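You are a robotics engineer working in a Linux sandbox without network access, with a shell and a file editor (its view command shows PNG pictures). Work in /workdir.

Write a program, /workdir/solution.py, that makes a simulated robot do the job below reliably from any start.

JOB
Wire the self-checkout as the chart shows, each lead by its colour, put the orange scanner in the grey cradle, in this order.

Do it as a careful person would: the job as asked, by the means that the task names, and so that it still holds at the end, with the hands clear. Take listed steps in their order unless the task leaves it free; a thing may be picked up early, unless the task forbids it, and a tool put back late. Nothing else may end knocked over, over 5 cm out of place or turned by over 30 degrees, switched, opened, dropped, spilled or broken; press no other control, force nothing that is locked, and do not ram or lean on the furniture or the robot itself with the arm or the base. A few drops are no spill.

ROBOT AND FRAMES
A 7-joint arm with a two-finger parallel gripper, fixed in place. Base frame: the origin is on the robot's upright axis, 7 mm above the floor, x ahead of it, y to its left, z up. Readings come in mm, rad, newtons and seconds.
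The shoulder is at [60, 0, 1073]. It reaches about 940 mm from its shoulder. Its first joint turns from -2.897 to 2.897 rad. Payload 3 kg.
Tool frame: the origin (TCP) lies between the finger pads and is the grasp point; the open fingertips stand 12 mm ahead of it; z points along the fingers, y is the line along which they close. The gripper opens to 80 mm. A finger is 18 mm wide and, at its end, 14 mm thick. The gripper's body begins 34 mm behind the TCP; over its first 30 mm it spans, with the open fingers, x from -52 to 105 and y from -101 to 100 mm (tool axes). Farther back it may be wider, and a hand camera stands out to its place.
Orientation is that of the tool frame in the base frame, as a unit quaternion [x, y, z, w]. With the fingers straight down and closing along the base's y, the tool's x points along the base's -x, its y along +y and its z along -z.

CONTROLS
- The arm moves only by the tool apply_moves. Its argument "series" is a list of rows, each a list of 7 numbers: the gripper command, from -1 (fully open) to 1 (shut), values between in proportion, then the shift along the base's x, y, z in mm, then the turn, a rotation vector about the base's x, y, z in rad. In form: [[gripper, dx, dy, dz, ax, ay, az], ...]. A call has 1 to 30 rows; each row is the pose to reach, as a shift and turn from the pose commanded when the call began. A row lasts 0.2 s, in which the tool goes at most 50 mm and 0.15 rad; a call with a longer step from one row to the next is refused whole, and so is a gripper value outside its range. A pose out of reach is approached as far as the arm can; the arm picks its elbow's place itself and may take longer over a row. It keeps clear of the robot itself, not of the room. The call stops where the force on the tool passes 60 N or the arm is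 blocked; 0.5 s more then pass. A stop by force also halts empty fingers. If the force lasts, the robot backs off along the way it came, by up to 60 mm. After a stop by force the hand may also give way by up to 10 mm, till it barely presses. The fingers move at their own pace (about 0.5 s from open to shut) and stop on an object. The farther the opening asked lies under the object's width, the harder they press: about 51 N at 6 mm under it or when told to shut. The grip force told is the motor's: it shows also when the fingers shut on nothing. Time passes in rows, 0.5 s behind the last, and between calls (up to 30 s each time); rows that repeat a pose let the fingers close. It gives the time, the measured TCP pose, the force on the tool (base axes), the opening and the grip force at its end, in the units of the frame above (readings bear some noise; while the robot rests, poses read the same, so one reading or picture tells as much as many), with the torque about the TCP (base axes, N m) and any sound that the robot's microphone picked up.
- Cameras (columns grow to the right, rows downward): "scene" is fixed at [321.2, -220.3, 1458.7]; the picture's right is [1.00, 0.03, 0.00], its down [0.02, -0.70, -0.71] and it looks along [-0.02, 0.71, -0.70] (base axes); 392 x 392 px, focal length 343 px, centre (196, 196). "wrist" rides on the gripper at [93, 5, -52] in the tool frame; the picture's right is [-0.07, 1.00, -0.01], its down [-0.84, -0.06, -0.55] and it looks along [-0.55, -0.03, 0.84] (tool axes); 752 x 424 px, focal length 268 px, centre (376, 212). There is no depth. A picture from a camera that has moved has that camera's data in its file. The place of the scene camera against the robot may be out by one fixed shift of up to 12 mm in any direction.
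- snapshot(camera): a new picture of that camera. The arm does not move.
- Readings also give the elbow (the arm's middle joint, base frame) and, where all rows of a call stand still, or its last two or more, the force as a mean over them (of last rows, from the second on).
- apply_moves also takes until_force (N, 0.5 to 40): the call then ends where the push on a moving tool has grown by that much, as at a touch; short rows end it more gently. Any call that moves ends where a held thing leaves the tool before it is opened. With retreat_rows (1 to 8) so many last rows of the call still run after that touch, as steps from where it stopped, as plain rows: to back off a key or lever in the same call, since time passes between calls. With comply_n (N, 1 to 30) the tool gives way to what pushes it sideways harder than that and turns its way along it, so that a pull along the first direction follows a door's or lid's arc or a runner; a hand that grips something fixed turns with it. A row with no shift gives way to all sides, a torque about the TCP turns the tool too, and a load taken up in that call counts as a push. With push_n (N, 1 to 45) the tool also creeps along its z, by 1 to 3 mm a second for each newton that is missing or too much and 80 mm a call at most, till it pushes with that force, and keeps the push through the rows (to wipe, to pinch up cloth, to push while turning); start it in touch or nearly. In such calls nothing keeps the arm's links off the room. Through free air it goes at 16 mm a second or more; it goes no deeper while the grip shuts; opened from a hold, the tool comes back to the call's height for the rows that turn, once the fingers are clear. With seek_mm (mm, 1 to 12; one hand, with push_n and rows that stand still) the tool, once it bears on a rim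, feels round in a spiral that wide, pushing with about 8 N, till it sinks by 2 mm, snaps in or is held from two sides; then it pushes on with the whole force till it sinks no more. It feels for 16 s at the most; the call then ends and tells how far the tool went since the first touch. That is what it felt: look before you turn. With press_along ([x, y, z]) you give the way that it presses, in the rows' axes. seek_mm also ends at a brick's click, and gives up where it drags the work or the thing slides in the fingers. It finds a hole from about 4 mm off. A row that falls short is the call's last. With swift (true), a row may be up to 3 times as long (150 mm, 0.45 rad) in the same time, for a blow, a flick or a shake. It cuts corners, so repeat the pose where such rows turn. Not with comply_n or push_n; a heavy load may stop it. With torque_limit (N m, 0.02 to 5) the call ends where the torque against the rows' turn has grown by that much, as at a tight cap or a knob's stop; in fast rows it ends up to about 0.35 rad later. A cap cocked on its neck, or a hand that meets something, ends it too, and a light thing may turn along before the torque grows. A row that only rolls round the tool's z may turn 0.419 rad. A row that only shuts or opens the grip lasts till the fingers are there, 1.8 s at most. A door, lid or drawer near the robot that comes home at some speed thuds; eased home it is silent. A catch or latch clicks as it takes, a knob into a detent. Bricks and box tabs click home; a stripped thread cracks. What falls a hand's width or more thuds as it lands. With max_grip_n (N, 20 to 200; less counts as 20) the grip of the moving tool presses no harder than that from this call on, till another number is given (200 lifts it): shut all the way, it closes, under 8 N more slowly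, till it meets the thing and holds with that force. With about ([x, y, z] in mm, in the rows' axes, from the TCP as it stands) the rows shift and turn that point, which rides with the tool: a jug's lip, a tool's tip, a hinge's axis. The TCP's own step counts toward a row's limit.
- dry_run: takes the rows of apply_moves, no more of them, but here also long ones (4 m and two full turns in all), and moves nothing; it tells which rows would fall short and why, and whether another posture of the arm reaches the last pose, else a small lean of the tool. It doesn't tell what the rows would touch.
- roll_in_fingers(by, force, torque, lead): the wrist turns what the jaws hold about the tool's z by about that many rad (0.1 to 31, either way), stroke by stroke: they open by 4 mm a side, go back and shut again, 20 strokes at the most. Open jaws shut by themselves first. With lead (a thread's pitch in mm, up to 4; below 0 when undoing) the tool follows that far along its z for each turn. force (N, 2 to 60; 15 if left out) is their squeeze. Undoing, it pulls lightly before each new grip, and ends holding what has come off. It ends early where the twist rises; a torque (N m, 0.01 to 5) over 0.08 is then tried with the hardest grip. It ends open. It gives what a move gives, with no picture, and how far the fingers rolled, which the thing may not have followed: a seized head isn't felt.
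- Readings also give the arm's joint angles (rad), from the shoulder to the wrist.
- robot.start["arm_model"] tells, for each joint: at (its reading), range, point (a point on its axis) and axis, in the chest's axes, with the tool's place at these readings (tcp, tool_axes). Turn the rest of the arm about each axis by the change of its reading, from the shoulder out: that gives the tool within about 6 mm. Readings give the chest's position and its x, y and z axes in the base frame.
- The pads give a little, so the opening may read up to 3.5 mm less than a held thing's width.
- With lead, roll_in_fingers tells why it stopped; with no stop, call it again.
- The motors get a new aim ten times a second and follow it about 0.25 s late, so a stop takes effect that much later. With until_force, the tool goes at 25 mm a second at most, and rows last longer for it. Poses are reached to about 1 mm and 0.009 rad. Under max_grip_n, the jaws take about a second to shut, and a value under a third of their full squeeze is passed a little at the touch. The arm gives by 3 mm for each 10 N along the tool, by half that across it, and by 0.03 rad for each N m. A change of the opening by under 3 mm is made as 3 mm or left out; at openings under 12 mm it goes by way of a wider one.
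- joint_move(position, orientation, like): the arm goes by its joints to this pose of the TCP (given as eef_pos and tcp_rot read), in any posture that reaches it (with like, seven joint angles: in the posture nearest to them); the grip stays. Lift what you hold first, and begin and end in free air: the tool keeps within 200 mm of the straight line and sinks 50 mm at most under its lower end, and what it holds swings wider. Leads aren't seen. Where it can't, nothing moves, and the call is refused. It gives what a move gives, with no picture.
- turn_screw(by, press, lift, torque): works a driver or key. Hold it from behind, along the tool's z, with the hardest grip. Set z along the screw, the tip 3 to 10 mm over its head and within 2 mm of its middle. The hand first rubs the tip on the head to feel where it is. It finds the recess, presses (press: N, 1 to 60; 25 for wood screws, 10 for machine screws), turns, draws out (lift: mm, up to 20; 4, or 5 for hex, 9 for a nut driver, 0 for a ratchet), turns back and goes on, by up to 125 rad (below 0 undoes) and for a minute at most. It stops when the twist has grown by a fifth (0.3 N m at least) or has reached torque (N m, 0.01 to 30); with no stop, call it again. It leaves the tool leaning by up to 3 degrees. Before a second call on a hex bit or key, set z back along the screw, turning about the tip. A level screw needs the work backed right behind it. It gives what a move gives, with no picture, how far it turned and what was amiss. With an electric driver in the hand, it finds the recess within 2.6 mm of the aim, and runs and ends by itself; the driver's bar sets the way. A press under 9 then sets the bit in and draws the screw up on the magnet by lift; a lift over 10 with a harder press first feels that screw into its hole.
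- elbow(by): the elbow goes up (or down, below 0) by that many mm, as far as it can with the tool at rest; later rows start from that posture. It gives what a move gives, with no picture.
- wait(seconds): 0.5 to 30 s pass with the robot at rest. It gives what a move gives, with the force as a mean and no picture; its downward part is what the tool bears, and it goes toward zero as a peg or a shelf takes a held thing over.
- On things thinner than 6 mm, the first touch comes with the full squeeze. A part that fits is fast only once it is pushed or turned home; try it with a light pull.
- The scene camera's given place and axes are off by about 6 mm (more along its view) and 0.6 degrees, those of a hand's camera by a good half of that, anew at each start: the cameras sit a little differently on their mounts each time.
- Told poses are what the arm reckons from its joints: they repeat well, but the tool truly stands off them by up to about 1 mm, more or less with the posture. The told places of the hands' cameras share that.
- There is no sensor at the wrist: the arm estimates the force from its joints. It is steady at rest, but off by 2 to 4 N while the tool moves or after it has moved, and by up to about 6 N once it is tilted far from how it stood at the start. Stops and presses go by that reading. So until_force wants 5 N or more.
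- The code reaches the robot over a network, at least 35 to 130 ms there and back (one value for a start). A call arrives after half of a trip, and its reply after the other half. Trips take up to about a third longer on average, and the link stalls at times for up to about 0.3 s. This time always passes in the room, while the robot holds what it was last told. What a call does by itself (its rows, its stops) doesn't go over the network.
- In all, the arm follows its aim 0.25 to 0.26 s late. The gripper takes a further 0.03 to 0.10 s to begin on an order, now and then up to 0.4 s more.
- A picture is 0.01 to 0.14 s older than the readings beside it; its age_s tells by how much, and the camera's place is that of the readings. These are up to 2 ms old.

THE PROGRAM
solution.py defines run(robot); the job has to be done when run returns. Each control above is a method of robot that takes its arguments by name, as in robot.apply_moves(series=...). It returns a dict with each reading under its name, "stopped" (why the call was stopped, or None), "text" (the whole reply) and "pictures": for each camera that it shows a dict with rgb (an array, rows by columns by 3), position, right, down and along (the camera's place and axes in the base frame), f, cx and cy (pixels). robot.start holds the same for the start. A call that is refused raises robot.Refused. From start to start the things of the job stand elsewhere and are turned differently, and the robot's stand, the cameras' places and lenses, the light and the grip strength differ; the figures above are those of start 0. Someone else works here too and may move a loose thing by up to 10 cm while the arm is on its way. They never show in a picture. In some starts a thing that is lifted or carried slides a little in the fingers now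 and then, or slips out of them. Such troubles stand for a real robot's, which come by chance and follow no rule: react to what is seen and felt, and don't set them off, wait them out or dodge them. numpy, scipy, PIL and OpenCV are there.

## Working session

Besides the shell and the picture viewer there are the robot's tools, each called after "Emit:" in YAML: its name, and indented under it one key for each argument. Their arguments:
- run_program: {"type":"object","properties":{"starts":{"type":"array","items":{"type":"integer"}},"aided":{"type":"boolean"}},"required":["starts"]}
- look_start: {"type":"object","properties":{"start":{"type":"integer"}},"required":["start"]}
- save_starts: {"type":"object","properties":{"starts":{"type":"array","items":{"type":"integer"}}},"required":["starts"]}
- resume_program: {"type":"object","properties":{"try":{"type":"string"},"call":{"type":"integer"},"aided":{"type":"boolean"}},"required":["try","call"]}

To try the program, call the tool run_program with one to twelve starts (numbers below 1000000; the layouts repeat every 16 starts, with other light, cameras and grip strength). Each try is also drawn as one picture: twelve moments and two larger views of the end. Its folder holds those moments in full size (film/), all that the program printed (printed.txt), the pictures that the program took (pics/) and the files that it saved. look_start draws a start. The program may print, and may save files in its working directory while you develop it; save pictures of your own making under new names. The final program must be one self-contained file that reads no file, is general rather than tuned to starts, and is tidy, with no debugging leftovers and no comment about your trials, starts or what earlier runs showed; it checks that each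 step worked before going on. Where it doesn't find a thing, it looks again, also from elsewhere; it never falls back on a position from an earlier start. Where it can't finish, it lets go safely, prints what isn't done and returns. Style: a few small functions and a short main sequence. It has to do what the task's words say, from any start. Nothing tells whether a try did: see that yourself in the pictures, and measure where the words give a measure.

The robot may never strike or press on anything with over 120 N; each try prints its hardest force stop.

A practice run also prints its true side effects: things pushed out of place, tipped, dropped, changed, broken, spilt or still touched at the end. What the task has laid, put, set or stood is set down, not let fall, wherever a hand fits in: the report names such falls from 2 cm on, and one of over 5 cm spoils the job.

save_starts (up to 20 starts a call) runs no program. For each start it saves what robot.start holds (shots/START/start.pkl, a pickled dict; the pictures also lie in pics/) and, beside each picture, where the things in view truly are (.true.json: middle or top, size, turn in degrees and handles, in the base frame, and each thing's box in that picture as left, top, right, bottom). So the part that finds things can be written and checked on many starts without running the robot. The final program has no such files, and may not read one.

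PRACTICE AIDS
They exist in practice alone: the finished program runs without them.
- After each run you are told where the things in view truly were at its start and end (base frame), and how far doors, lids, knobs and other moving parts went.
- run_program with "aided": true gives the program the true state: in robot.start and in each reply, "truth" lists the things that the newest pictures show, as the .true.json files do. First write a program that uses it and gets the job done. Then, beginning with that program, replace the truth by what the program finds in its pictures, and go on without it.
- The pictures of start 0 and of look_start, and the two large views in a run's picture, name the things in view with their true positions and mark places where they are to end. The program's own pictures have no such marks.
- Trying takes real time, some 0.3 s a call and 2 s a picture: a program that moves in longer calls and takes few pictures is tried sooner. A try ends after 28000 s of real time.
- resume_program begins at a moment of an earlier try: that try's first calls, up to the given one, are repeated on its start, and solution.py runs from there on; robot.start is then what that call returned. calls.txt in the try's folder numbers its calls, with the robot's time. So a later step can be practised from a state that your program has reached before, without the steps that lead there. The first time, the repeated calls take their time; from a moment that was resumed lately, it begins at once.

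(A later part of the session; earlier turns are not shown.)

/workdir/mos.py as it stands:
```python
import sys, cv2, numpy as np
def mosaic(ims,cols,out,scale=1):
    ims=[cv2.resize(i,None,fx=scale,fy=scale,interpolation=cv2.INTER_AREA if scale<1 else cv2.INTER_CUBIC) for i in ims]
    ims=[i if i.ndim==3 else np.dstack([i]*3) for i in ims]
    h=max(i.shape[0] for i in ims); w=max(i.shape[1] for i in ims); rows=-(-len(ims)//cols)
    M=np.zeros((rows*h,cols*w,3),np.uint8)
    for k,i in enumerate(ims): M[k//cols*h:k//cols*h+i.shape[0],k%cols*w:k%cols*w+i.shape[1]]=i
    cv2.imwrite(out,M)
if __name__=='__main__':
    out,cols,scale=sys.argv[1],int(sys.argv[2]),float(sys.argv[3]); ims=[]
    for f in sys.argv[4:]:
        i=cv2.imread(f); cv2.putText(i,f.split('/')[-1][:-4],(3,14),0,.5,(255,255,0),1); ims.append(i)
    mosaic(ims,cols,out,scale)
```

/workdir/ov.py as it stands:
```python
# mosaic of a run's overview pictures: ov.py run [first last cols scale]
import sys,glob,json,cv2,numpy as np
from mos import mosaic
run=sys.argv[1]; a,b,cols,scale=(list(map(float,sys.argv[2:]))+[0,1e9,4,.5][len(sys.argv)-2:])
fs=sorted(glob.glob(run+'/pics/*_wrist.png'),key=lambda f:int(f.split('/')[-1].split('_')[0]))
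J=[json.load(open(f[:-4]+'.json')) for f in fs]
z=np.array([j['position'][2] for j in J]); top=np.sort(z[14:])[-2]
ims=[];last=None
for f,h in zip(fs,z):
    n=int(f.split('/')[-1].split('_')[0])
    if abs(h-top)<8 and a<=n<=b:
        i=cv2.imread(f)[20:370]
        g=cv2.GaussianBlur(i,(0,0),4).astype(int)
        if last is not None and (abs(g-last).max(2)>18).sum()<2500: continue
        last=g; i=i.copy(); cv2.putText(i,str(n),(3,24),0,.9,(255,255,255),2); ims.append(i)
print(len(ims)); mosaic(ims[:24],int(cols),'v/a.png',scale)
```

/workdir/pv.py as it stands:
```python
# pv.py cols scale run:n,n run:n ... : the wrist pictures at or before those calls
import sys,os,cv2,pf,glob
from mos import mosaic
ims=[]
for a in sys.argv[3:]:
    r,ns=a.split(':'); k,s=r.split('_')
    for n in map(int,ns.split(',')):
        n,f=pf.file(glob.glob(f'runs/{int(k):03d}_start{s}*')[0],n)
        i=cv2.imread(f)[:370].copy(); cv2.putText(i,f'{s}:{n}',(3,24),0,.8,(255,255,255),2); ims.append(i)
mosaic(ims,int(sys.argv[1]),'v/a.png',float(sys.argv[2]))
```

Emit:
run_program:
  starts: [48,49,50,51,52,54,55,56]
  aided: true

```text
start 48: the program ran to its end; ended at 452 s after 298 calls; force stops 1, the hardest at 85 N; side effects: none; picture: runs/014_start48/film.png
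truly, at the start (base frame, mm): red lead middle [428.0, 97.0, 733.0]; red plug middle [332.0, 230.0, 739.0], turned 34.0 degrees; red plug middle [414.0, 240.0, 739.0], turned 16.0 degrees; yellow lead middle [85.0, 654.0, 736.0]; yellow plug middle [195.0, 591.0, 739.0], turned -146.0 degrees; yellow plug middle [243.0, 604.0, 739.0], turned -112.0 degrees; green lead middle [200.0, 607.0, 737.0]; green plug middle [288.0, 484.0, 739.0], turned -132.0 degrees; green plug middle [325.0, 525.0, 739.0], turned -132.0 degrees; blue lead middle [591.0, 294.0, 736.0]; blue plug middle [450.0, 342.0, 740.0], turned 77.0 degrees; blue plug middle [470.0, 389.0, 740.0], turned 81.0 degrees; orange scanner middle [365.0, 386.0, 746.0], turned -47.0 degrees; grey cradle top [360.0, 698.0, 779.0], turned -47.0 degrees
truly, at the end (base frame, mm): red lead middle [203.0, 551.0, 743.0]; red plug middle [202.0, 748.0, 763.0], turned -46.0 degrees; red plug middle [383.0, 554.0, 763.0], turned -47.0 degrees; yellow lead middle [252.0, 482.0, 743.0]; yellow plug middle [410.0, 525.0, 763.0], turned -47.0 degrees; yellow plug middle [301.0, 642.0, 763.0], turned -47.0 degrees; green lead middle [398.0, 412.0, 753.0]; green plug middle [574.0, 350.0, 763.0], turned -48.0 degrees; green plug middle [465.0, 467.0, 763.0], turned -47.0 degrees; blue lead middle [473.0, 261.0, 746.0]; blue plug middle [494.0, 438.0, 764.0], turned -44.0 degrees; blue plug middle [676.0, 245.0, 763.0], turned -44.0 degrees; orange scanner middle [362.0, 697.0, 792.0], turned -46.0 degrees; grey cradle top [360.0, 698.0, 779.0], turned -47.0 degrees
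RESULT 8 True

start 49: the program ran to its end; ended at 681 s after 415 calls; force stops 1, the hardest at 86 N; side effects: none; picture: runs/014_start49/film.png
truly, at the start (base frame, mm): red lead middle [572.0, 84.0, 743.0]; red plug middle [457.0, 189.0, 745.0], turned 30.0 degrees; red plug middle [505.0, 216.0, 745.0], turned 31.0 degrees; yellow lead middle [231.0, 486.0, 744.0]; yellow plug middle [374.0, 410.0, 745.0], turned -93.0 degrees; yellow plug middle [379.0, 492.0, 745.0], turned -104.0 degrees; green lead middle [165.0, 466.0, 745.0]; green plug middle [208.0, 306.0, 745.0], turned -164.0 degrees; green plug middle [216.0, 358.0, 747.0], turned 170.0 degrees; blue lead middle [502.0, 152.0, 742.0]; blue plug middle [358.0, 210.0, 746.0], turned 58.0 degrees; blue plug middle [387.0, 256.0, 746.0], turned 58.0 degrees; orange scanner middle [542.0, 300.0, 752.0], turned 29.0 degrees; grey cradle top [415.0, 578.0, 785.0], turned -44.0 degrees
truly, at the end (base frame, mm): red lead middle [350.0, 421.0, 764.0]; red plug middle [254.0, 620.0, 769.0], turned -42.0 degrees; red plug middle [446.0, 435.0, 768.0], turned -39.0 degrees; yellow lead middle [316.0, 363.0, 749.0]; yellow plug middle [475.0, 407.0, 769.0], turned -40.0 degrees; yellow plug middle [359.0, 520.0, 769.0], turned -43.0 degrees; green lead middle [362.0, 323.0, 753.0]; green plug middle [404.0, 278.0, 749.0], turned -143.0 degrees; green plug middle [529.0, 349.0, 767.0], turned -41.0 degrees; blue lead middle [552.0, 232.0, 767.0]; blue plug middle [561.0, 327.0, 769.0], turned -46.0 degrees; blue plug middle [752.0, 144.0, 769.0], turned -46.0 degrees; orange scanner middle [411.0, 577.0, 798.0], turned 136.0 degrees; grey cradle top [415.0, 578.0, 785.0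], turned -44.0 degrees
RESULT 7 True

start 50: the program ran to its end; ended at 379 s after 246 calls; force stops 0; side effects: none; picture: runs/014_start50/film.png
truly, at the start (base frame, mm): red lead middle [594.0, 132.0, 743.0]; red plug middle [481.0, 135.0, 747.0], turned 102.0 degrees; red plug middle [448.0, 231.0, 747.0], turned 51.0 degrees; yellow lead middle [239.0, 549.0, 743.0]; yellow plug middle [341.0, 424.0, 747.0], turned -134.0 degrees; yellow plug middle [329.0, 457.0, 747.0], turned -112.0 degrees; green lead middle [246.0, 370.0, 744.0]; green plug middle [352.0, 243.0, 747.0], turned -165.0 degrees; green plug middle [311.0, 271.0, 747.0], turned -132.0 degrees; blue lead middle [614.0, 162.0, 745.0]; blue plug middle [518.0, 212.0, 748.0], turned 8.0 degrees; blue plug middle [508.0, 306.0, 748.0], turned 46.0 degrees; orange scanner middle [428.0, 347.0, 754.0], turned -10.0 degrees; grey cradle top [393.0, 634.0, 787.0], turned -40.0 degrees
truly, at the end (base frame, mm): red lead middle [242.0, 479.0, 753.0]; red plug middle [229.0, 664.0, 771.0], turned -39.0 degrees; red plug middle [433.0, 495.0, 771.0], turned -40.0 degrees; yellow lead middle [312.0, 407.0, 751.0]; yellow plug middle [462.0, 469.0, 770.0], turned -42.0 degrees; yellow plug middle [341.0, 571.0, 771.0], turned -39.0 degrees; green lead middle [522.0, 329.0, 756.0]; green plug middle [525.0, 418.0, 771.0], turned 140.0 degrees; green plug middle [649.0, 316.0, 771.0], turned -40.0 degrees; blue lead middle [573.0, 205.0, 751.0]; blue plug middle [558.0, 394.0, 771.0], turned -39.0 degrees; blue plug middle [761.0, 225.0, 771.0], turned -40.0 degrees; orange scanner middle [394.0, 633.0, 800.0], turned 140.0 degrees
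RESULT 8 True

start 51: the program ran to its end; ended at 672 s after 380 calls; force stops 1, the hardest at 63 N; side effects: none; picture: runs/014_start51/film.png
truly, at the start (base frame, mm): red lead middle [580.0, 150.0, 747.0]; red plug middle [478.0, 188.0, 748.0], turned 100.0 degrees; red plug middle [471.0, 279.0, 748.0], turned 32.0 degrees; yellow lead middle [400.0, 633.0, 744.0]; yellow plug middle [370.0, 498.0, 748.0], turned 136.0 degrees; yellow plug middle [464.0, 496.0, 748.0], turned -172.0 degrees; green lead middle [226.0, 479.0, 744.0]; green plug middle [322.0, 368.0, 748.0], turned -113.0 degrees; green plug middle [357.0, 405.0, 748.0], turned -114.0 degrees; blue lead middle [666.0, 154.0, 745.0]; blue plug middle [584.0, 265.0, 749.0], turned -31.0 degrees; blue plug middle [640.0, 301.0, 749.0], turned 53.0 degrees; orange scanner middle [511.0, 362.0, 755.0], turned 128.0 degrees; grey cradle top [533.0, 649.0, 788.0], turned -51.0 degrees
truly, at the end (base frame, mm): red lead middle [380.0, 506.0, 754.0]; red plug middle [380.0, 710.0, 771.0], turned -48.0 degrees; red plug middle [545.0, 505.0, 772.0], turned -51.0 degrees; yellow lead middle [401.0, 454.0, 753.0]; yellow plug middle [569.0, 474.0, 772.0], turned -52.0 degrees; yellow plug middle [470.0, 599.0, 772.0], turned -51.0 degrees; green lead middle [556.0, 261.0, 754.0]; green plug middle [720.0, 285.0, 771.0], turned -49.0 degrees; green plug middle [619.0, 411.0, 772.0], turned -51.0 degrees; blue lead middle [628.0, 189.0, 752.0]; blue plug middle [646.0, 381.0, 772.0], turned -51.0 degrees; blue plug middle [811.0, 173.0, 772.0], turned -50.0 degrees; orange scanner middle [535.0, 648.0, 801.0], turned 128.0 degrees; grey cradle top [533.0, 649.0, 788.0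], turned -51.0 degrees
RESULT 8 True

start 52: the program ran to its end; ended at 581 s after 381 calls; force stops 0; side effects: none; picture: runs/014_start52/film.png
truly, at the start (base frame, mm): red lead middle [539.0, 68.0, 742.0]; red plug middle [409.0, 157.0, 746.0], turned 61.0 degrees; red plug middle [484.0, 213.0, 746.0], turned 35.0 degrees; yellow lead middle [236.0, 594.0, 742.0]; yellow plug middle [330.0, 465.0, 746.0], turned -127.0 degrees; yellow plug middle [341.0, 503.0, 746.0], turned -158.0 degrees; green lead middle [90.0, 557.0, 742.0]; green plug middle [166.0, 416.0, 746.0], turned -146.0 degrees; green plug middle [223.0, 491.0, 746.0], turned -108.0 degrees; blue lead middle [724.0, 204.0, 763.0]; blue plug middle [559.0, 221.0, 747.0], turned 75.0 degrees; blue plug middle [624.0, 233.0, 747.0], turned 133.0 degrees; orange scanner middle [358.0, 396.0, 753.0], turned 111.0 degrees; grey cradle top [419.0, 657.0, 786.0], turned -50.0 degrees
truly, at the end (base frame, mm): red lead middle [242.0, 531.0, 752.0]; red plug middle [263.0, 716.0, 770.0], turned -49.0 degrees; red plug middle [433.0, 513.0, 770.0], turned -51.0 degrees; yellow lead middle [302.0, 460.0, 764.0]; yellow plug middle [459.0, 482.0, 770.0], turned -50.0 degrees; yellow plug middle [356.0, 605.0, 770.0], turned -50.0 degrees; green lead middle [447.0, 268.0, 752.0]; green plug middle [613.0, 298.0, 769.0], turned -51.0 degrees; green plug middle [510.0, 421.0, 770.0], turned -50.0 degrees; blue lead middle [560.0, 220.0, 759.0]; blue plug middle [708.0, 188.0, 770.0], turned -50.0 degrees; blue plug middle [538.0, 391.0, 770.0], turned -48.0 degrees; orange scanner middle [419.0, 656.0, 799.0], turned 130.0 degrees; grey cradle top [419.0, 657.0,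 786.0], turned -50.0 degrees; wiring chart middle [730.0, 585.0, 881.0], turned -53.0 degrees
RESULT 8 True

start 54: the program ran to its end; ended at 509 s after 332 calls; force stops 0; side effects: none; picture: runs/014_start54/film.png
truly, at the start (base frame, mm): red lead middle [456.0, -209.0, 750.0]; red plug middle [443.0, -57.0, 752.0], turned -5.0 degrees; red plug middle [498.0, -62.0, 752.0], turned -6.0 degrees; yellow lead middle [466.0, 295.0, 749.0]; yellow plug middle [505.0, 134.0, 752.0], turned -133.0 degrees; yellow plug middle [553.0, 194.0, 752.0], turned -176.0 degrees; green lead middle [416.0, 137.0, 750.0]; green plug middle [402.0, -30.0, 752.0], turned 162.0 degrees; green plug middle [401.0, 13.0, 752.0], turned 171.0 degrees; blue lead middle [474.0, -291.0, 751.0]; blue plug middle [545.0, -179.0, 755.0], turned -17.0 degrees; blue plug middle [570.0, -162.0, 753.0], turned -26.0 degrees; orange scanner middle [585.0, -30.0, 759.0], turned -163.0 degrees; grey cradle top [691.0, 207.0, 792.0], turned -91.0 degrees
truly, at the end (base frame, mm): red lead middle [543.0, 141.0, 775.0]; red plug middle [611.0, 352.0, 776.0], turned -89.0 degrees; red plug middle [608.0, 87.0, 776.0], turned -87.0 degrees; yellow lead middle [470.0, 144.0, 768.0]; yellow plug middle [608.0, 48.0, 776.0], turned -91.0 degrees; yellow plug middle [610.0, 208.0, 775.0], turned -91.0 degrees; green lead middle [517.0, -37.0, 776.0]; green plug middle [607.0, -32.0, 776.0], turned -91.0 degrees; green plug middle [605.0, -192.0, 776.0], turned -92.0 degrees; blue lead middle [536.0, -138.0, 774.0]; blue plug middle [605.0, -337.0, 776.0], turned -91.0 degrees; blue plug middle [608.0, -73.0, 776.0], turned -90.0 degrees; orange scanner middle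 [692.0, 206.0, 805.0], turned -91.0 degrees; grey cradle top [691.0, 207.0, 792.0], turned -91.0 degrees
RESULT 8 True

start 55: the program ran to its end; ended at 750 s after 467 calls; force stops 0; side effects: none; picture: runs/014_start55/film.png
truly, at the start (base frame, mm): red lead middle [531.0, 265.0, 736.0]; red plug middle [379.0, 273.0, 739.0], turned 77.0 degrees; red plug middle [391.0, 326.0, 739.0], turned 77.0 degrees; yellow lead middle [321.0, 468.0, 736.0]; yellow plug middle [437.0, 404.0, 739.0], turned -105.0 degrees; yellow plug middle [477.0, 419.0, 739.0], turned -110.0 degrees; green lead middle [161.0, 599.0, 736.0]; green plug middle [281.0, 482.0, 739.0], turned -159.0 degrees; green plug middle [284.0, 581.0, 739.0], turned -136.0 degrees; blue lead middle [615.0, 246.0, 737.0]; blue plug middle [476.0, 369.0, 740.0], turned 47.0 degrees; blue plug middle [602.0, 370.0, 740.0], turned 45.0 degrees; orange scanner middle [326.0, 627.0, 746.0], turned 30.0 degrees; grey cradle top [406.0, 705.0, 779.0], turned -46.0 degrees
truly, at the end (base frame, mm): red lead middle [472.0, 520.0, 789.0]; red plug middle [347.0, 625.0, 745.0], turned 4.0 degrees; red plug middle [604.0, 316.0, 742.0], turned 71.0 degrees; yellow lead middle [383.0, 483.0, 748.0]; yellow plug middle [457.0, 533.0, 763.0], turned -47.0 degrees; yellow plug middle [347.0, 648.0, 763.0], turned -44.0 degrees; green lead middle [394.0, 388.0, 742.0]; green plug middle [622.0, 361.0, 763.0], turned -50.0 degrees; green plug middle [217.0, 539.0, 739.0], turned 16.0 degrees; blue lead middle [536.0, 257.0, 743.0]; blue plug middle [542.0, 448.0, 763.0], turned -46.0 degrees; blue plug middle [725.0, 257.0, 763.0], turned -46.0 degrees; orange scanner middle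 [407.0, 703.0, 792.0], turned 135.0 degrees; grey cradle top [406.0, 705.0, 779.0], turned -46.0 degrees
RESULT 5 True

start 56: the program ran to its end; ended at 677 s after 428 calls; force stops 0; side effects: none; picture: runs/014_start56/film.png
truly, at the start (base frame, mm): red lead middle [571.0, 251.0, 744.0]; red plug middle [435.0, 309.0, 747.0], turned 75.0 degrees; red plug middle [457.0, 352.0, 747.0], turned 64.0 degrees; yellow lead middle [150.0, 714.0, 744.0]; yellow plug middle [308.0, 643.0, 747.0], turned -77.0 degrees; yellow plug middle [269.0, 729.0, 747.0], turned -141.0 degrees; green lead middle [98.0, 706.0, 745.0]; green plug middle [154.0, 585.0, 747.0], turned -110.0 degrees; green plug middle [209.0, 591.0, 748.0], turned -167.0 degrees; blue lead middle [627.0, 370.0, 744.0]; blue plug middle [462.0, 397.0, 748.0], turned 98.0 degrees; blue plug middle [542.0, 473.0, 748.0], turned 94.0 degrees; orange scanner middle [419.0, 519.0, 754.0], turned 125.0 degrees; grey cradle top [404.0, 787.0, 787.0], turned -46.0 degrees
truly, at the end (base frame, mm): red lead middle [338.0, 644.0, 772.0]; red plug middle [245.0, 834.0, 771.0], turned -45.0 degrees; red plug middle [429.0, 644.0, 771.0], turned -46.0 degrees; yellow lead middle [299.0, 571.0, 751.0]; yellow plug middle [457.0, 615.0, 771.0], turned -46.0 degrees; yellow plug middle [346.0, 730.0, 771.0], turned -46.0 degrees; green lead middle [454.0, 502.0, 769.0]; green plug middle [623.0, 442.0, 771.0], turned -47.0 degrees; green plug middle [511.0, 557.0, 771.0], turned -47.0 degrees; blue lead middle [522.0, 419.0, 773.0]; blue plug middle [541.0, 530.0, 771.0], turned -46.0 degrees; blue plug middle [725.0, 339.0, 771.0], turned -47.0 degrees; orange scanner middle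 [400.0, 781.0, 805.0], turned 134.0 degrees; grey cradle top [404.0, 787.0, 787.0], turned -46.0 degrees
RESULT 8 False
```

```bash
cd /workdir; ./sm runs/014_start{48,49,51,55,56}
```

```text
014_start48 #38 blue [101 -65] -144 router | #40 blue [122 -112] -147 port 5 | H 0 -3 1 29 0 B0 | ok | #60 blue [89 -58] 171 router | DRAG blue 11 slack 418 [172 -91] [60 -104] tilt -15 | #75 blue [172 -111] 163 router | H 0 -3 1 29 0 B10 | ok | #95 green [-98 -79] 4 port 4 | #97 green [-93 -134] 6 terminal | H 0 -3 1 30 0 A10 | ok | #117 green [-147 -25] 123 port 4 | DRAG green 4 slack 467 [-124 -62] [60 -104] tilt 15 | #132 green [-81 -125] 108 port 4 | H 0 -3 1 30 0 A10 | ok | #152 yellow [-139 -131] 4 reader | H 0 -3 1 30 0 A28 | ok | #172 yellow [-160 -148] 6 port 2 | H 0 -3 1 30 0 A10 | ok | #192 red [119 -280] 160 printer | H 3 -8 1 30 0 B18 | ok | #213 red [139 -221] -14 port 1 | !#217 loose end of red lead is not found | #220 red [138 -221] -14 port 1 | !#224 loose end of red lead is not found | #227 red [138 -221] -15 port 1 | !#231 loose end of red lead is not found | #234 red [138 -220] -15 port 1 | H 61 1 5 30 -24 [-28] A10 | <STOP 85N #244> | !#247 carrying was stopped in row 14: held thing left tool; comm | #250 red [106 -229] -15 port 1 | H 5 -3 1 24 0 A10 | ok | H 14 -10 12 60 -15 [-66] A10 | SETDOWN [0 0 0] | CRADLE [2.11 0.52 0.] 0.7347515472121948 | RESULT 8 True 452
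014_start49 SHOVE 32 [-47 -22 0] [-58 -82 0] yaw 90 tilt 15 | H 3 0 12 60 0 A10 | !#57 a move ended early (stopped in row 4: held thing left tool; | ONTOP ['red'] | #60 red [114 -133] 166 port 1 | H 14 -3 1 24 12 B10 | ok | #81 blue [5 -186] -169 router | H 0 -3 1 29 0 B10 | ok | #101 blue [15 -241] -172 port 5 | H 0 -3 1 29 0 B10 | ok | ONTOP ['yellow'] | #121 yellow [-166 -21] 29 reader | #123 yellow [-112 -84] 40 port 2 | H 0 -3 1 30 0 A28 | ok | #143 green [-160 -275] -29 terminal | #145 green [-170 -233] -48 port 4 | H 2 -3 1 30 0 A10 | PUSH [0 -3 0] 0 | SLID [1 -1 1] 6 | ok | FETCH 36 [9 -296 3] | DRAG green 4 slack 224 [11 -272] [212 212] tilt 0 | FETCH 36 [69 -296 3] | DRAG green 4 slack 224 [68 -272] [115 199] tilt 0 | !#208 fingers did not shut on cable alone | FETCH 36 [69 -295 3] | DRAG green 13 slack 192 [66 -240] [0 170] tilt 0 | !#223 fingers did not shut on cable alone | FETCH 36 [69 -295 3] | DRAG green 16 slack 144 [60 -192] [-120 120] tilt 0 | #244 green [12 -222] -164 terminal | H 0 -3 1 30 0 B10 | ok | <STOP 86N #263> | !#263 arm was stopped on its way | <pop> | !#265 arm was stopped on its way | #274 green [142 -128] 65 terminal | DRAG green 6 slack 450 [104 -174] [-104 -60] tilt 0 | #289 green [37 -188] 64 terminal | H 0 -3 1 30 0 B10 | !#298 fingers did not shut on green thing alone | #301 green [37 -188] 63 terminal | H 0 -3 1 30 0 B10 | !#310 fingers did not shut on green thing alone | #313 green [37 -187] 64 terminal | DRAG green 4 slack 466 [14 -225] [-69 40] tilt 0 | #328 green [-27 -149] 62 terminal | H 0 -3 1 30 0 B10 | !#337 fingers did not shut on green thing alone | #340 yellow [-122 -21] 89 reader | H 7 -8 1 24 0 A18 | ok | #361 red [72 -246] -147 printer | H 3 -8 1 30 0 B18 | ok | SHOVE 22 [-52 0 0] [55 -43 0] yaw -90 tilt 0 | CRADLE [0.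 0. 0.] 0.0 | H 10 -10 12 60 0 [42] A10 | SETDOWN [0 0 1] | CRADLE [-1.46 -4.53 0.] 0.819394616282416 | RESULT 7 True 681 | Not done: green lead is not plugged in
014_start51 ONTOP ['red'] | #38 red [125 -266] -119 printer | H 3 -8 1 30 0 B18 | ok | #62 blue [136 -63] 151 router | #64 blue [31 -139] 64 port 5 | DRAG blue 6 slack 450 [183 -97] [0 -80] tilt 0 | #79 blue [149 -130] 134 router | H 0 -3 1 29 0 B10 | PUSH [0 -3 0] 0 | PUSH [0 -2 0] 0 | !#107 blue plug did not snap into router | SETDOWN [0 0 -6] | #115 blue [269 -128] 90 router | H 0 -3 1 29 0 B10 | ok | #137 blue [32 -139] 65 port 5 | DRAG blue 8 slack 434 [37 -202] [77 -21] tilt 0 | #152 blue [23 -211] 153 port 5 | H 42 -3 5 29 0 [-36] B10 | PUSH [2 -4 -2] 0 | <STOP 63N #173> | SLID [2 0 -2] -6 | !#176 a move ended early (stopped in row 4: force on tool change | SETDOWN [0 7 -1] | #184 blue [60 -121] 93 port 5 | H 0 -3 1 29 0 B10 | ok | #205 green [-112 -275] 29 terminal | H 0 -3 1 30 0 A10 | PUSH [2 -5 -3] 0 | SLID [1 0 0] -3 | ok | #237 green [-102 -209] 152 port 4 | H 21 -3 5 30 0 B10 | ok | #258 yellow [-123 -85] -29 reader | #260 yellow [-184 -157] -82 port 2 | H 24 -3 5 30 0 A10 | ok | #282 yellow [-112 -79] -5 reader | DRAG yellow 11 slack 417 [-200 -96] [-40 -69] tilt 15 | #297 yellow [-174 -98] 28 reader | H 0 -3 1 30 0 A28 | ok | #318 red [14 -178] 95 port 1 | DRAG red 4 slack 466 [19 -221] [13 -48] tilt 0 | #333 red [23 -227] 94 port 1 | H 0 -3 1 30 0 A10 | ok | H 0 -10 12 60 0 A10 | SETDOWN [0 1 0] | CRADLE [3.1 0.05 0.] 0.6188085783921966 | RESULT 8 True 672
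014_start55 SHOVE 45 [-47 -22 0] [-53 -85 0] yaw 436 tilt 15 | #48 blue [178 -24] -178 router | #50 blue [91 -115] -176 port 5 | H 10 -3 1 29 0 [-36] B10 | ok | #71 blue [174 -21] 165 router | DRAG blue 32 slack 274 [294 -168] [-85 -85] tilt 0 | ONTOP ['red'] | #86 red [21 -294] -138 printer | H 3 -8 1 30 0 B18 | ok | #109 blue [201 -28] 110 router | H 3 -8 1 29 0 B10 | ok | ONTOP ['yellow'] | #129 yellow [56 -79] 25 reader | #131 yellow [39 -118] 30 port 2 | H 23 -8 1 24 -24 A10 | ok | #152 green [-212 -178] -24 terminal | #154 green [-131 -185] -2 port 4 | H 36 1 5 30 12 A10 | SLID [-15 0 -2] 0 | !#166 green plug did not snap into port 4 | SETDOWN [0 0 0] | #174 green [40 -156] 87 terminal | H 50 -8 5 30 -24 [-37] B10 | !#179 green thing is no longer where it was seen | #182 green [40 -155] 88 terminal | #184 green [-188 -166] 130 port 4 | DRAG green 4 slack 466 [-158 -199] [50 0] tilt 0 | #199 green [40 -156] 89 terminal | H 54 -8 5 30 -24 [-37] B10 | !#204 green thing is no longer where it was seen | #207 green [40 -156] 88 terminal | H 50 -8 5 30 -24 [-37] B10 | !#212 green thing is no longer where it was seen | #215 green [40 -156] 88 terminal | #217 green [-138 -167] 122 port 4 | DRAG green 4 slack 466 [-114 -204] [48 -13] tilt 0 | #232 green [40 -156] 87 terminal | H 56 -8 5 30 -24 [-37] B10 | !#237 green thing is no longer where it was seen | #240 green [40 -156] 89 terminal | H 53 -8 5 30 -24 [-37] B10 | !#245 green thing is no longer where it was seen | #248 green [40 -156] 87 terminal | #250 green [-90 -179] 115 port 4 | DRAG green 5 slack 466 [-69 -219] [-77 -21] tilt 0 | #265 green [40 -155] 88 terminal | H 30 -3 5 30 24 A10 | <pop> | ok | ONTOP ['red'] | #292 red [-186 -26] -35 port 1 | #294 red [222 -50] 9 printer | !#298 there is no room for hand at red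 lead | #302 yellow [45 -69] 72 reader | H 3 -8 1 30 0 A18 | PUSH [0 -8 -4] 0 | SLID [1 0 1] 0 | ok | #334 red [-193 -22] 136 printer | #336 red [219 -58] 24 port 1 | !#341 there is no room for hand at red lead | #344 red [-192 -23] 137 printer | #346 red [219 -58] 24 port 1 | !#351 there is no room for hand at red lead | #354 red [-192 -24] 137 printer | #356 red [219 -58] 25 port 1 | !#360 there is no room for hand at red lead | #363 red [-184 -29] -45 port 1 | #365 red [219 -59] 25 printer | !#369 there is no room for hand at red lead | #372 red [-192 -24] 137 printer | #374 red [219 -59] 24 port 1 | !#378 there is no room for hand at red lead | #381 red [-184 -29] -45 port 1 | #383 red [219 -58] 24 printer | !#387 there is no room for hand at red lead | #390 red [-192 -24] 137 printer | #392 red [219 -58] 24 port 1 | !#396 there is no room for hand at red lead | #399 red [-184 -30] -45 port 1 | #401 red [219 -58] 24 printer | !#405 there is no room for hand at red lead | #408 red [-184 -30] -42 port 1 | #410 red [219 -58] 24 printer | !#415 there is no room for hand at red lead | #418 red [-184 -29] -45 port 1 | #420 red [219 -58] 24 printer | !#424 there is no room for hand at red lead | #427 red [-185 -29] -40 port 1 | #429 red [219 -58] 24 printer | !#433 there is no room for hand at red lead | #436 red [-184 -29] -45 port 1 | #438 red [219 -58] 26 printer | !#443 there is no room for hand at red lead | H 0 -10 12 60 0 A10 | SETDOWN [0 1 3] | CRADLE [4.2 -1.44 0.] 0.7003960164873719 | RESULT 5 True 750 | Not done: green lead is not plugged in | Not done: red lead is not plugged in
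014_start56 H 0 -10 12 60 0 A10 | SETDOWN [0 0 0] | #56 blue [122 -52] -132 router | #58 blue [121 -163] -125 port 5 | H 0 -3 1 29 0 B10 | ok | #78 blue [116 -50] -156 router | DRAG blue 16 slack 384 [223 -69] [31 -116] tilt -15 | #93 blue [172 -83] 179 router | DRAG blue 6 slack 449 [231 -91] [0 -80] tilt 0 | #108 blue [178 -68] 167 router | DRAG blue 11 slack 418 [252 -113] [0 -80] tilt 0 | #124 blue [198 -108] 172 router | H 0 -3 1 29 0 B10 | PUSH [0 -2 0] 0 | SLID [1 0 1] -12 | PUSH [-8 -15 2] 0 | !#153 blue plug did not snap into router | SETDOWN [-7 -3 0] | #161 blue [319 -108] 116 router | H 0 -3 1 29 0 B10 | ok | ONTOP ['yellow'] | #181 yellow [-251 -72] -4 reader | #183 yellow [-163 -103] 59 port 2 | H 0 -3 1 30 0 A10 | ok | #203 green [-185 -226] -20 port 4 | H 18 1 1 30 12 A10 | ok | #224 green [-214 -289] -58 terminal | H 0 -3 1 30 0 A10 | ok | #245 yellow [-241 -23] 86 reader | H 3 -8 1 30 0 A18 | ok | #265 red [143 -202] -164 port 1 | H 33 -8 5 30 -12 [-37] B10 | ok | #287 red [141 -282] -109 printer | H 0 -3 1 30 0 A28 | ok | H 0 -10 12 60 0 A18 | SLID [9 0 -3] 1 | SETDOWN [0 0 8] | CRADLE [2.61 -6.73 0.] 0.5634968156802064 | CRADLE [2.32 -8.36 0.] 0.5539932091252411 | CRADLE [1.62 -6.81 0.] 0.5491753210119763 | CRADLE [2.21 -8.47 0.] 0.5531723985680419 | CRADLE [2.23 -6.41 0.] 0.5558003212949947 | CRADLE [1.89 -8.38 0.] 0.567054220856465 | CRADLE [2.67 -7.7 0.] 0.5560137085293189 | CRADLE [2.75 -6.46 0.] 0.5606957814102564 | CRADLE [2.42 -6.46 0.] 0.5571802014916393 | CRADLE [2.1 -6.58 0.] 0.5542303817951638 | CRADLE [1.87 -8.46 0.] 0.5785582286570615 | CRADLE [2.79 -6.85 0.] 0.5795079509840388 | RESULT 8 False 677 | Not done: scanner is not in its cradle
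```

```bash
cd /workdir && python3 ov.py runs/014_start55 0 1000 4 0.5; cp v/a.png v/b.png; python3 ov.py runs/014_start49 0 1000 4 0.5
```

```text
26
30
```

View /workdir/v/b.png

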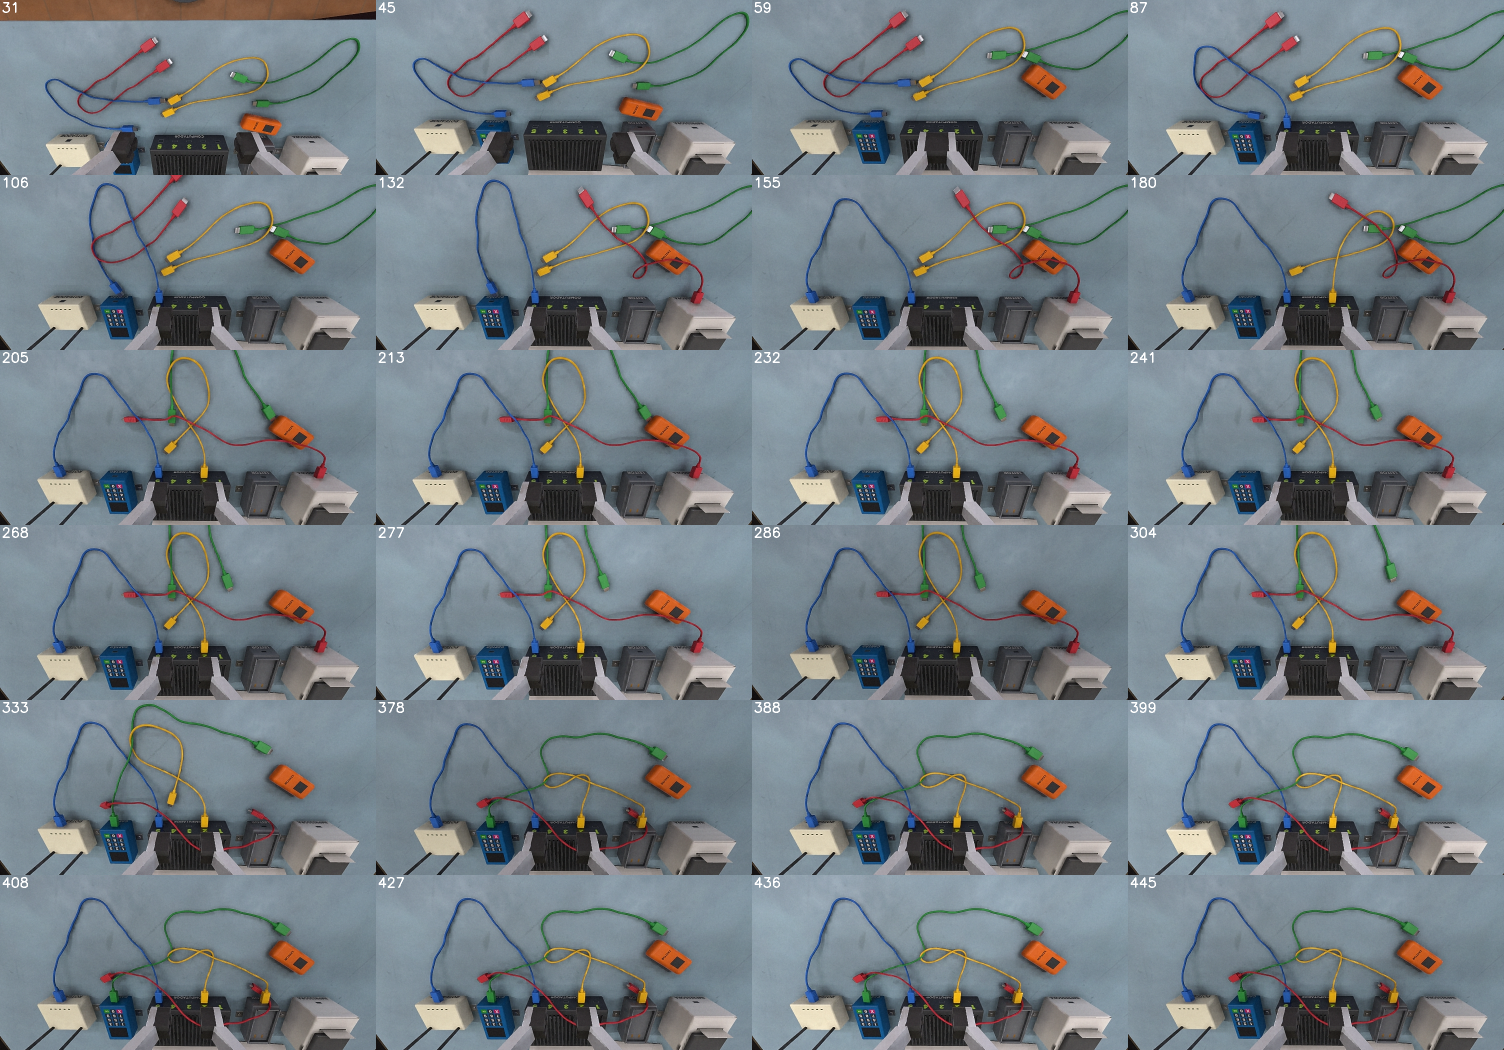

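View /workdir/v/a.png

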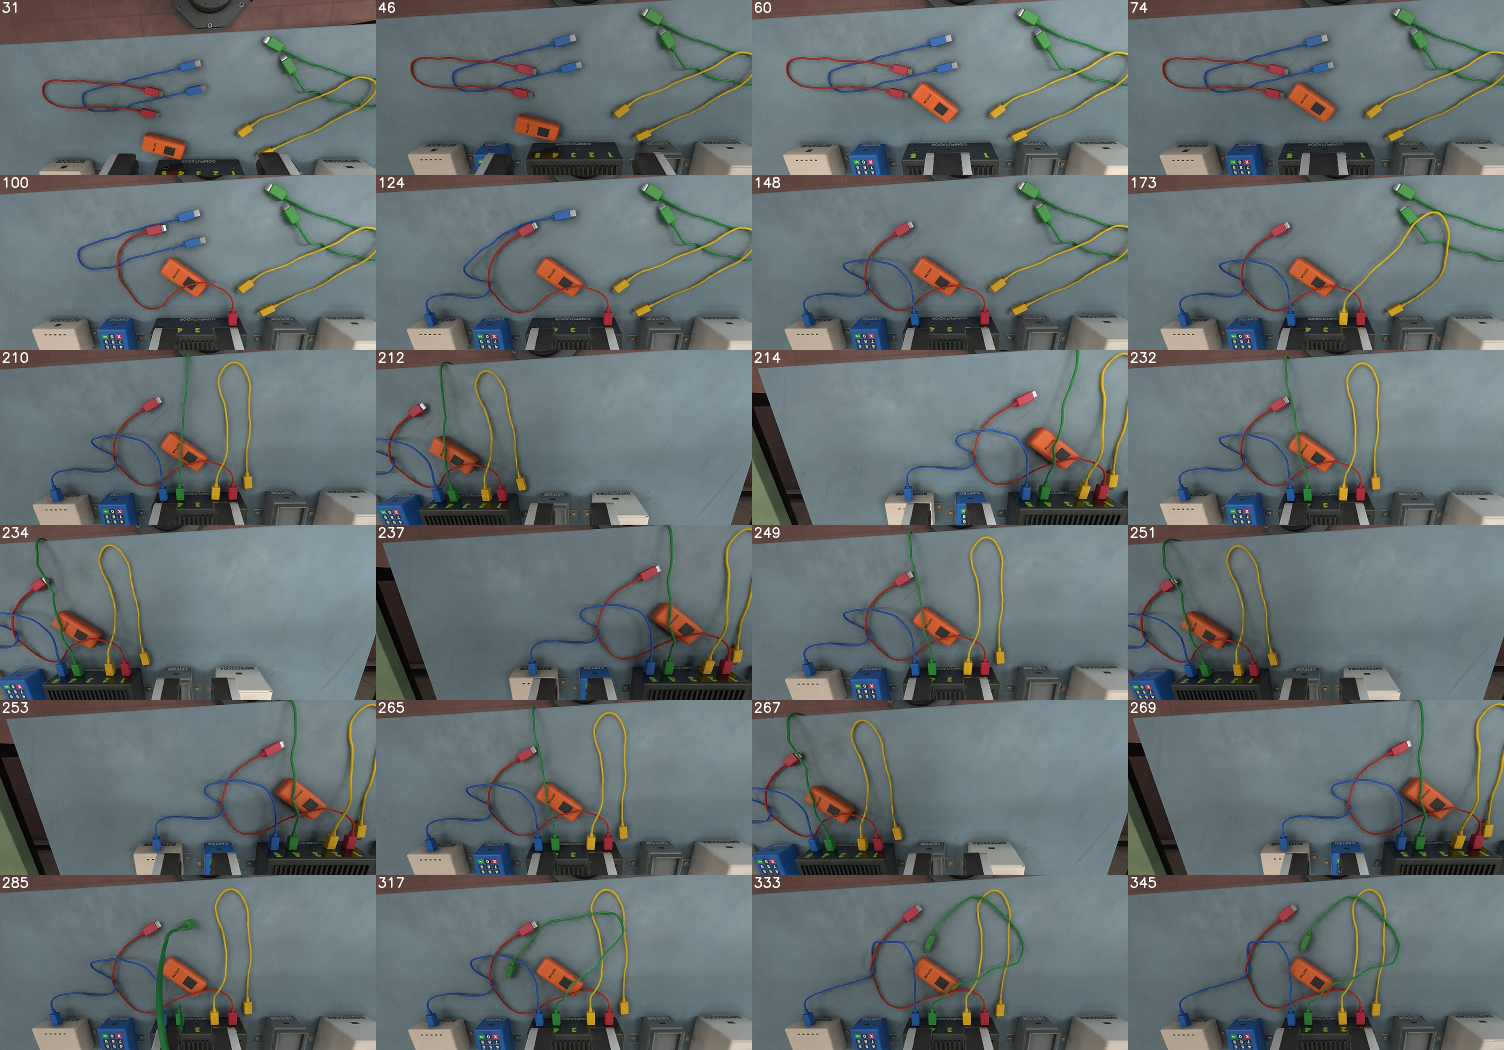

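```bash
cd /workdir && python3 pv.py 3 0.66 14_49:246,250,256,268 14_48:236,240,252 14_55:157,161,167 14_51:154,165; awk '/#248 /,/#270 /' runs/014_start49/log.txt | ./lg | cut -c1-170; awk '/#238 /,/#249 /' runs/014_start48/log.txt | ./lg | cut -c1-190
```

```text
   #248 joint t=410.2 p=[15.0 -219.3 100.0] F=[0.2 -2.3 0.7] w=29.8/0.1 0
  ~hover green at [13.5 -223.2 6.0] pitch 0.0 score 0.99 true-off [-1.5 -0.0 -0.1] dyaw 179 tilt 90 h 12
   #250 apply t=411.3 p=[15.4 -220.9 40.2] F=[0.9 -1.9 0.9] w=29.8/0.1 2
   #251 apply t=413.7 p=[15.7 -220.9 14.2] F=[-0.5 -0.6 0.9] w=29.8/0.2 {'until_force': 7} 9
   #252 apply t=414.7 p=[15.6 -221.0 14.3] F=[-0.4 -0.7 0.7] w=17.1/47.7 1
   #253 apply t=416.1 p=[15.1 -221.1 58.9] F=[0.2 -2.3 0.4] w=17.1/48.6 4
   #254 apply t=422.3 p=[199.6 -58.9 68.5] F=[0.3 -1.4 2.2] w=17.1/47.6 28
  ~expected green at [199.6 -55.9 59.9] pitch 0.3 score 0.98 true-off [-1.9 0.3 -0.0] dyaw -180 tilt 91 h 12
  ~held green at [199.1 -54.3 59.0] pitch 2.0 score 0.98 true-off [-3.5 -0.3 1.1] dyaw -179 tilt 91 h 12
   #256 apply t=424.0 p=[200.1 -34.7 51.8] F=[0.9 -2.4 0.7] w=17.1/47.8 2
   #257 apply t=425.4 p=[199.6 -30.7 38.2] F=[0.2 -1.8 0.6] w=17.1/47.6 {'until_force': 8} 4
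   #258 apply t=427.8 p=[200.4 -22.6 37.9] F=[0.8 -1.0 1.1] w=17.1/48.1 {'until_force': 9} 8 stopped in row 8:  changed by as much as was asked
   #259 apply t=429.5 p=[200.8 -18.3 38.1] F=[0.3 -14.4 4.2] w=17.1/48.0 {'until_force': 25} 6 heard: snap
   #260 apply t=430.4 p=[200.8 -18.3 38.1] F=[1.1 -3.8 1.3] w=17.1/47.5 1
PUSH [ 0.89  0.53 -0.27] 1
   #261 apply t=431.4 p=[200.8 -18.3 38.1] F=[1.1 -3.5 1.1] w=22.9/0.1 1
   #262 apply t=432.8 p=[200.8 -18.5 100.3] F=[1.4 -2.4 1.8] w=22.9/0.1 4
   #263 joint t=434.6 p=[20.4 -136.4 227.8] F=[20.4 13.0 -25.1] w=23.9/3.7 0  stopped:  passed its limit at 86 N 
Trying again: the arm was stopped on its way
   #264 apply t=435.4 p=[18.6 -137.5 227.6] F=[14.6 9.9 -19.9] w=23.6/2.8 1 
   #265 joint t=436.5 p=[3.9 -144.0 251.2] F=[0.6 -1.4 1.1] w=22.9/0.2 0 heard: pop  stopped: the held thing left the tool
Trying again: the arm was stopped on its way
   #266 apply t=437.3 p=[4.0 -143.7 250.8] F=[0.6 -1.6 0.1] w=22.9/0.0 1 
   #267 joint t=439.8 p=[-269.2 -46.3 128.5] F=[0.3 -0.4 1.0] w=22.9/0.0 0 
   #269 joint t=442.1 p=[-1.1 -45.9 127.3] F=[0.9 -1.1 0.2] w=22.9/0.1 0 
   #238 apply t=356.0 p=[132.1 -168.5 138.0] F=[1.2 2.0 1.3] w=30.0/0.1 1
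   #239 joint t=358.1 p=[137.7 -220.4 99.7] F=[0.5 3.3 2.7] w=30.0/0.1 0
  ~hover red at [137.7 -220.7 6.0] pitch 0.0 score 0.70 true-off [-0.0 -0.4 1.1] dyaw 0 tilt 83 h 18
   #241 apply t=359.4 p=[115.7 -214.3 43.9] F=[0.1 2.4 1.6] w=30.0/0.0 2
   #242 apply t=361.7 p=[116.0 -214.8 18.2] F=[-1.0 1.2 3.7] w=30.0/0.0 {'until_force': 7} 9
   #243 apply t=363.9 p=[138.7 -220.7 18.5] F=[-2.5 3.5 0.9] w=30.2/0.2 {'until_force': 8} 8
   #244 apply t=365.0 p=[137.8 -219.7 25.4] F=[-0.6 -6.3 25.6] w=18.1/0.0 1  stopped in row 1:  passed its limit at 85 N 
   #245 apply t=365.8 p=[137.3 -216.3 27.2] F=[-0.5 4.9 3.2] w=2.5/36.8 {'until_force': 10} 6  stopped in row 1:  changed by as much as was asked
   #246 apply t=367.2 p=[138.0 -214.9 71.9] F=[-1.0 4.5 -0.5] w=2.5/36.7 4 
   #247 apply t=370.6 p=[-27.3 -115.0 124.8] F=[-0.6 0.3 0.6] w=0.0/28.0 25  stopped in row 14: the held thing left the tool
Trying again: the carrying was stopped in row 14: the held thing left the tool
   #248 apply t=371.4 p=[-27.2 -115.1 124.7] F=[-0.7 0.3 0.6] w=0.0/27.8 1 
   #249 joint t=374.5 p=[-5.6 -143.5 258.3] F=[0.8 1.7 0.0] w=0.0/27.6 0 
```

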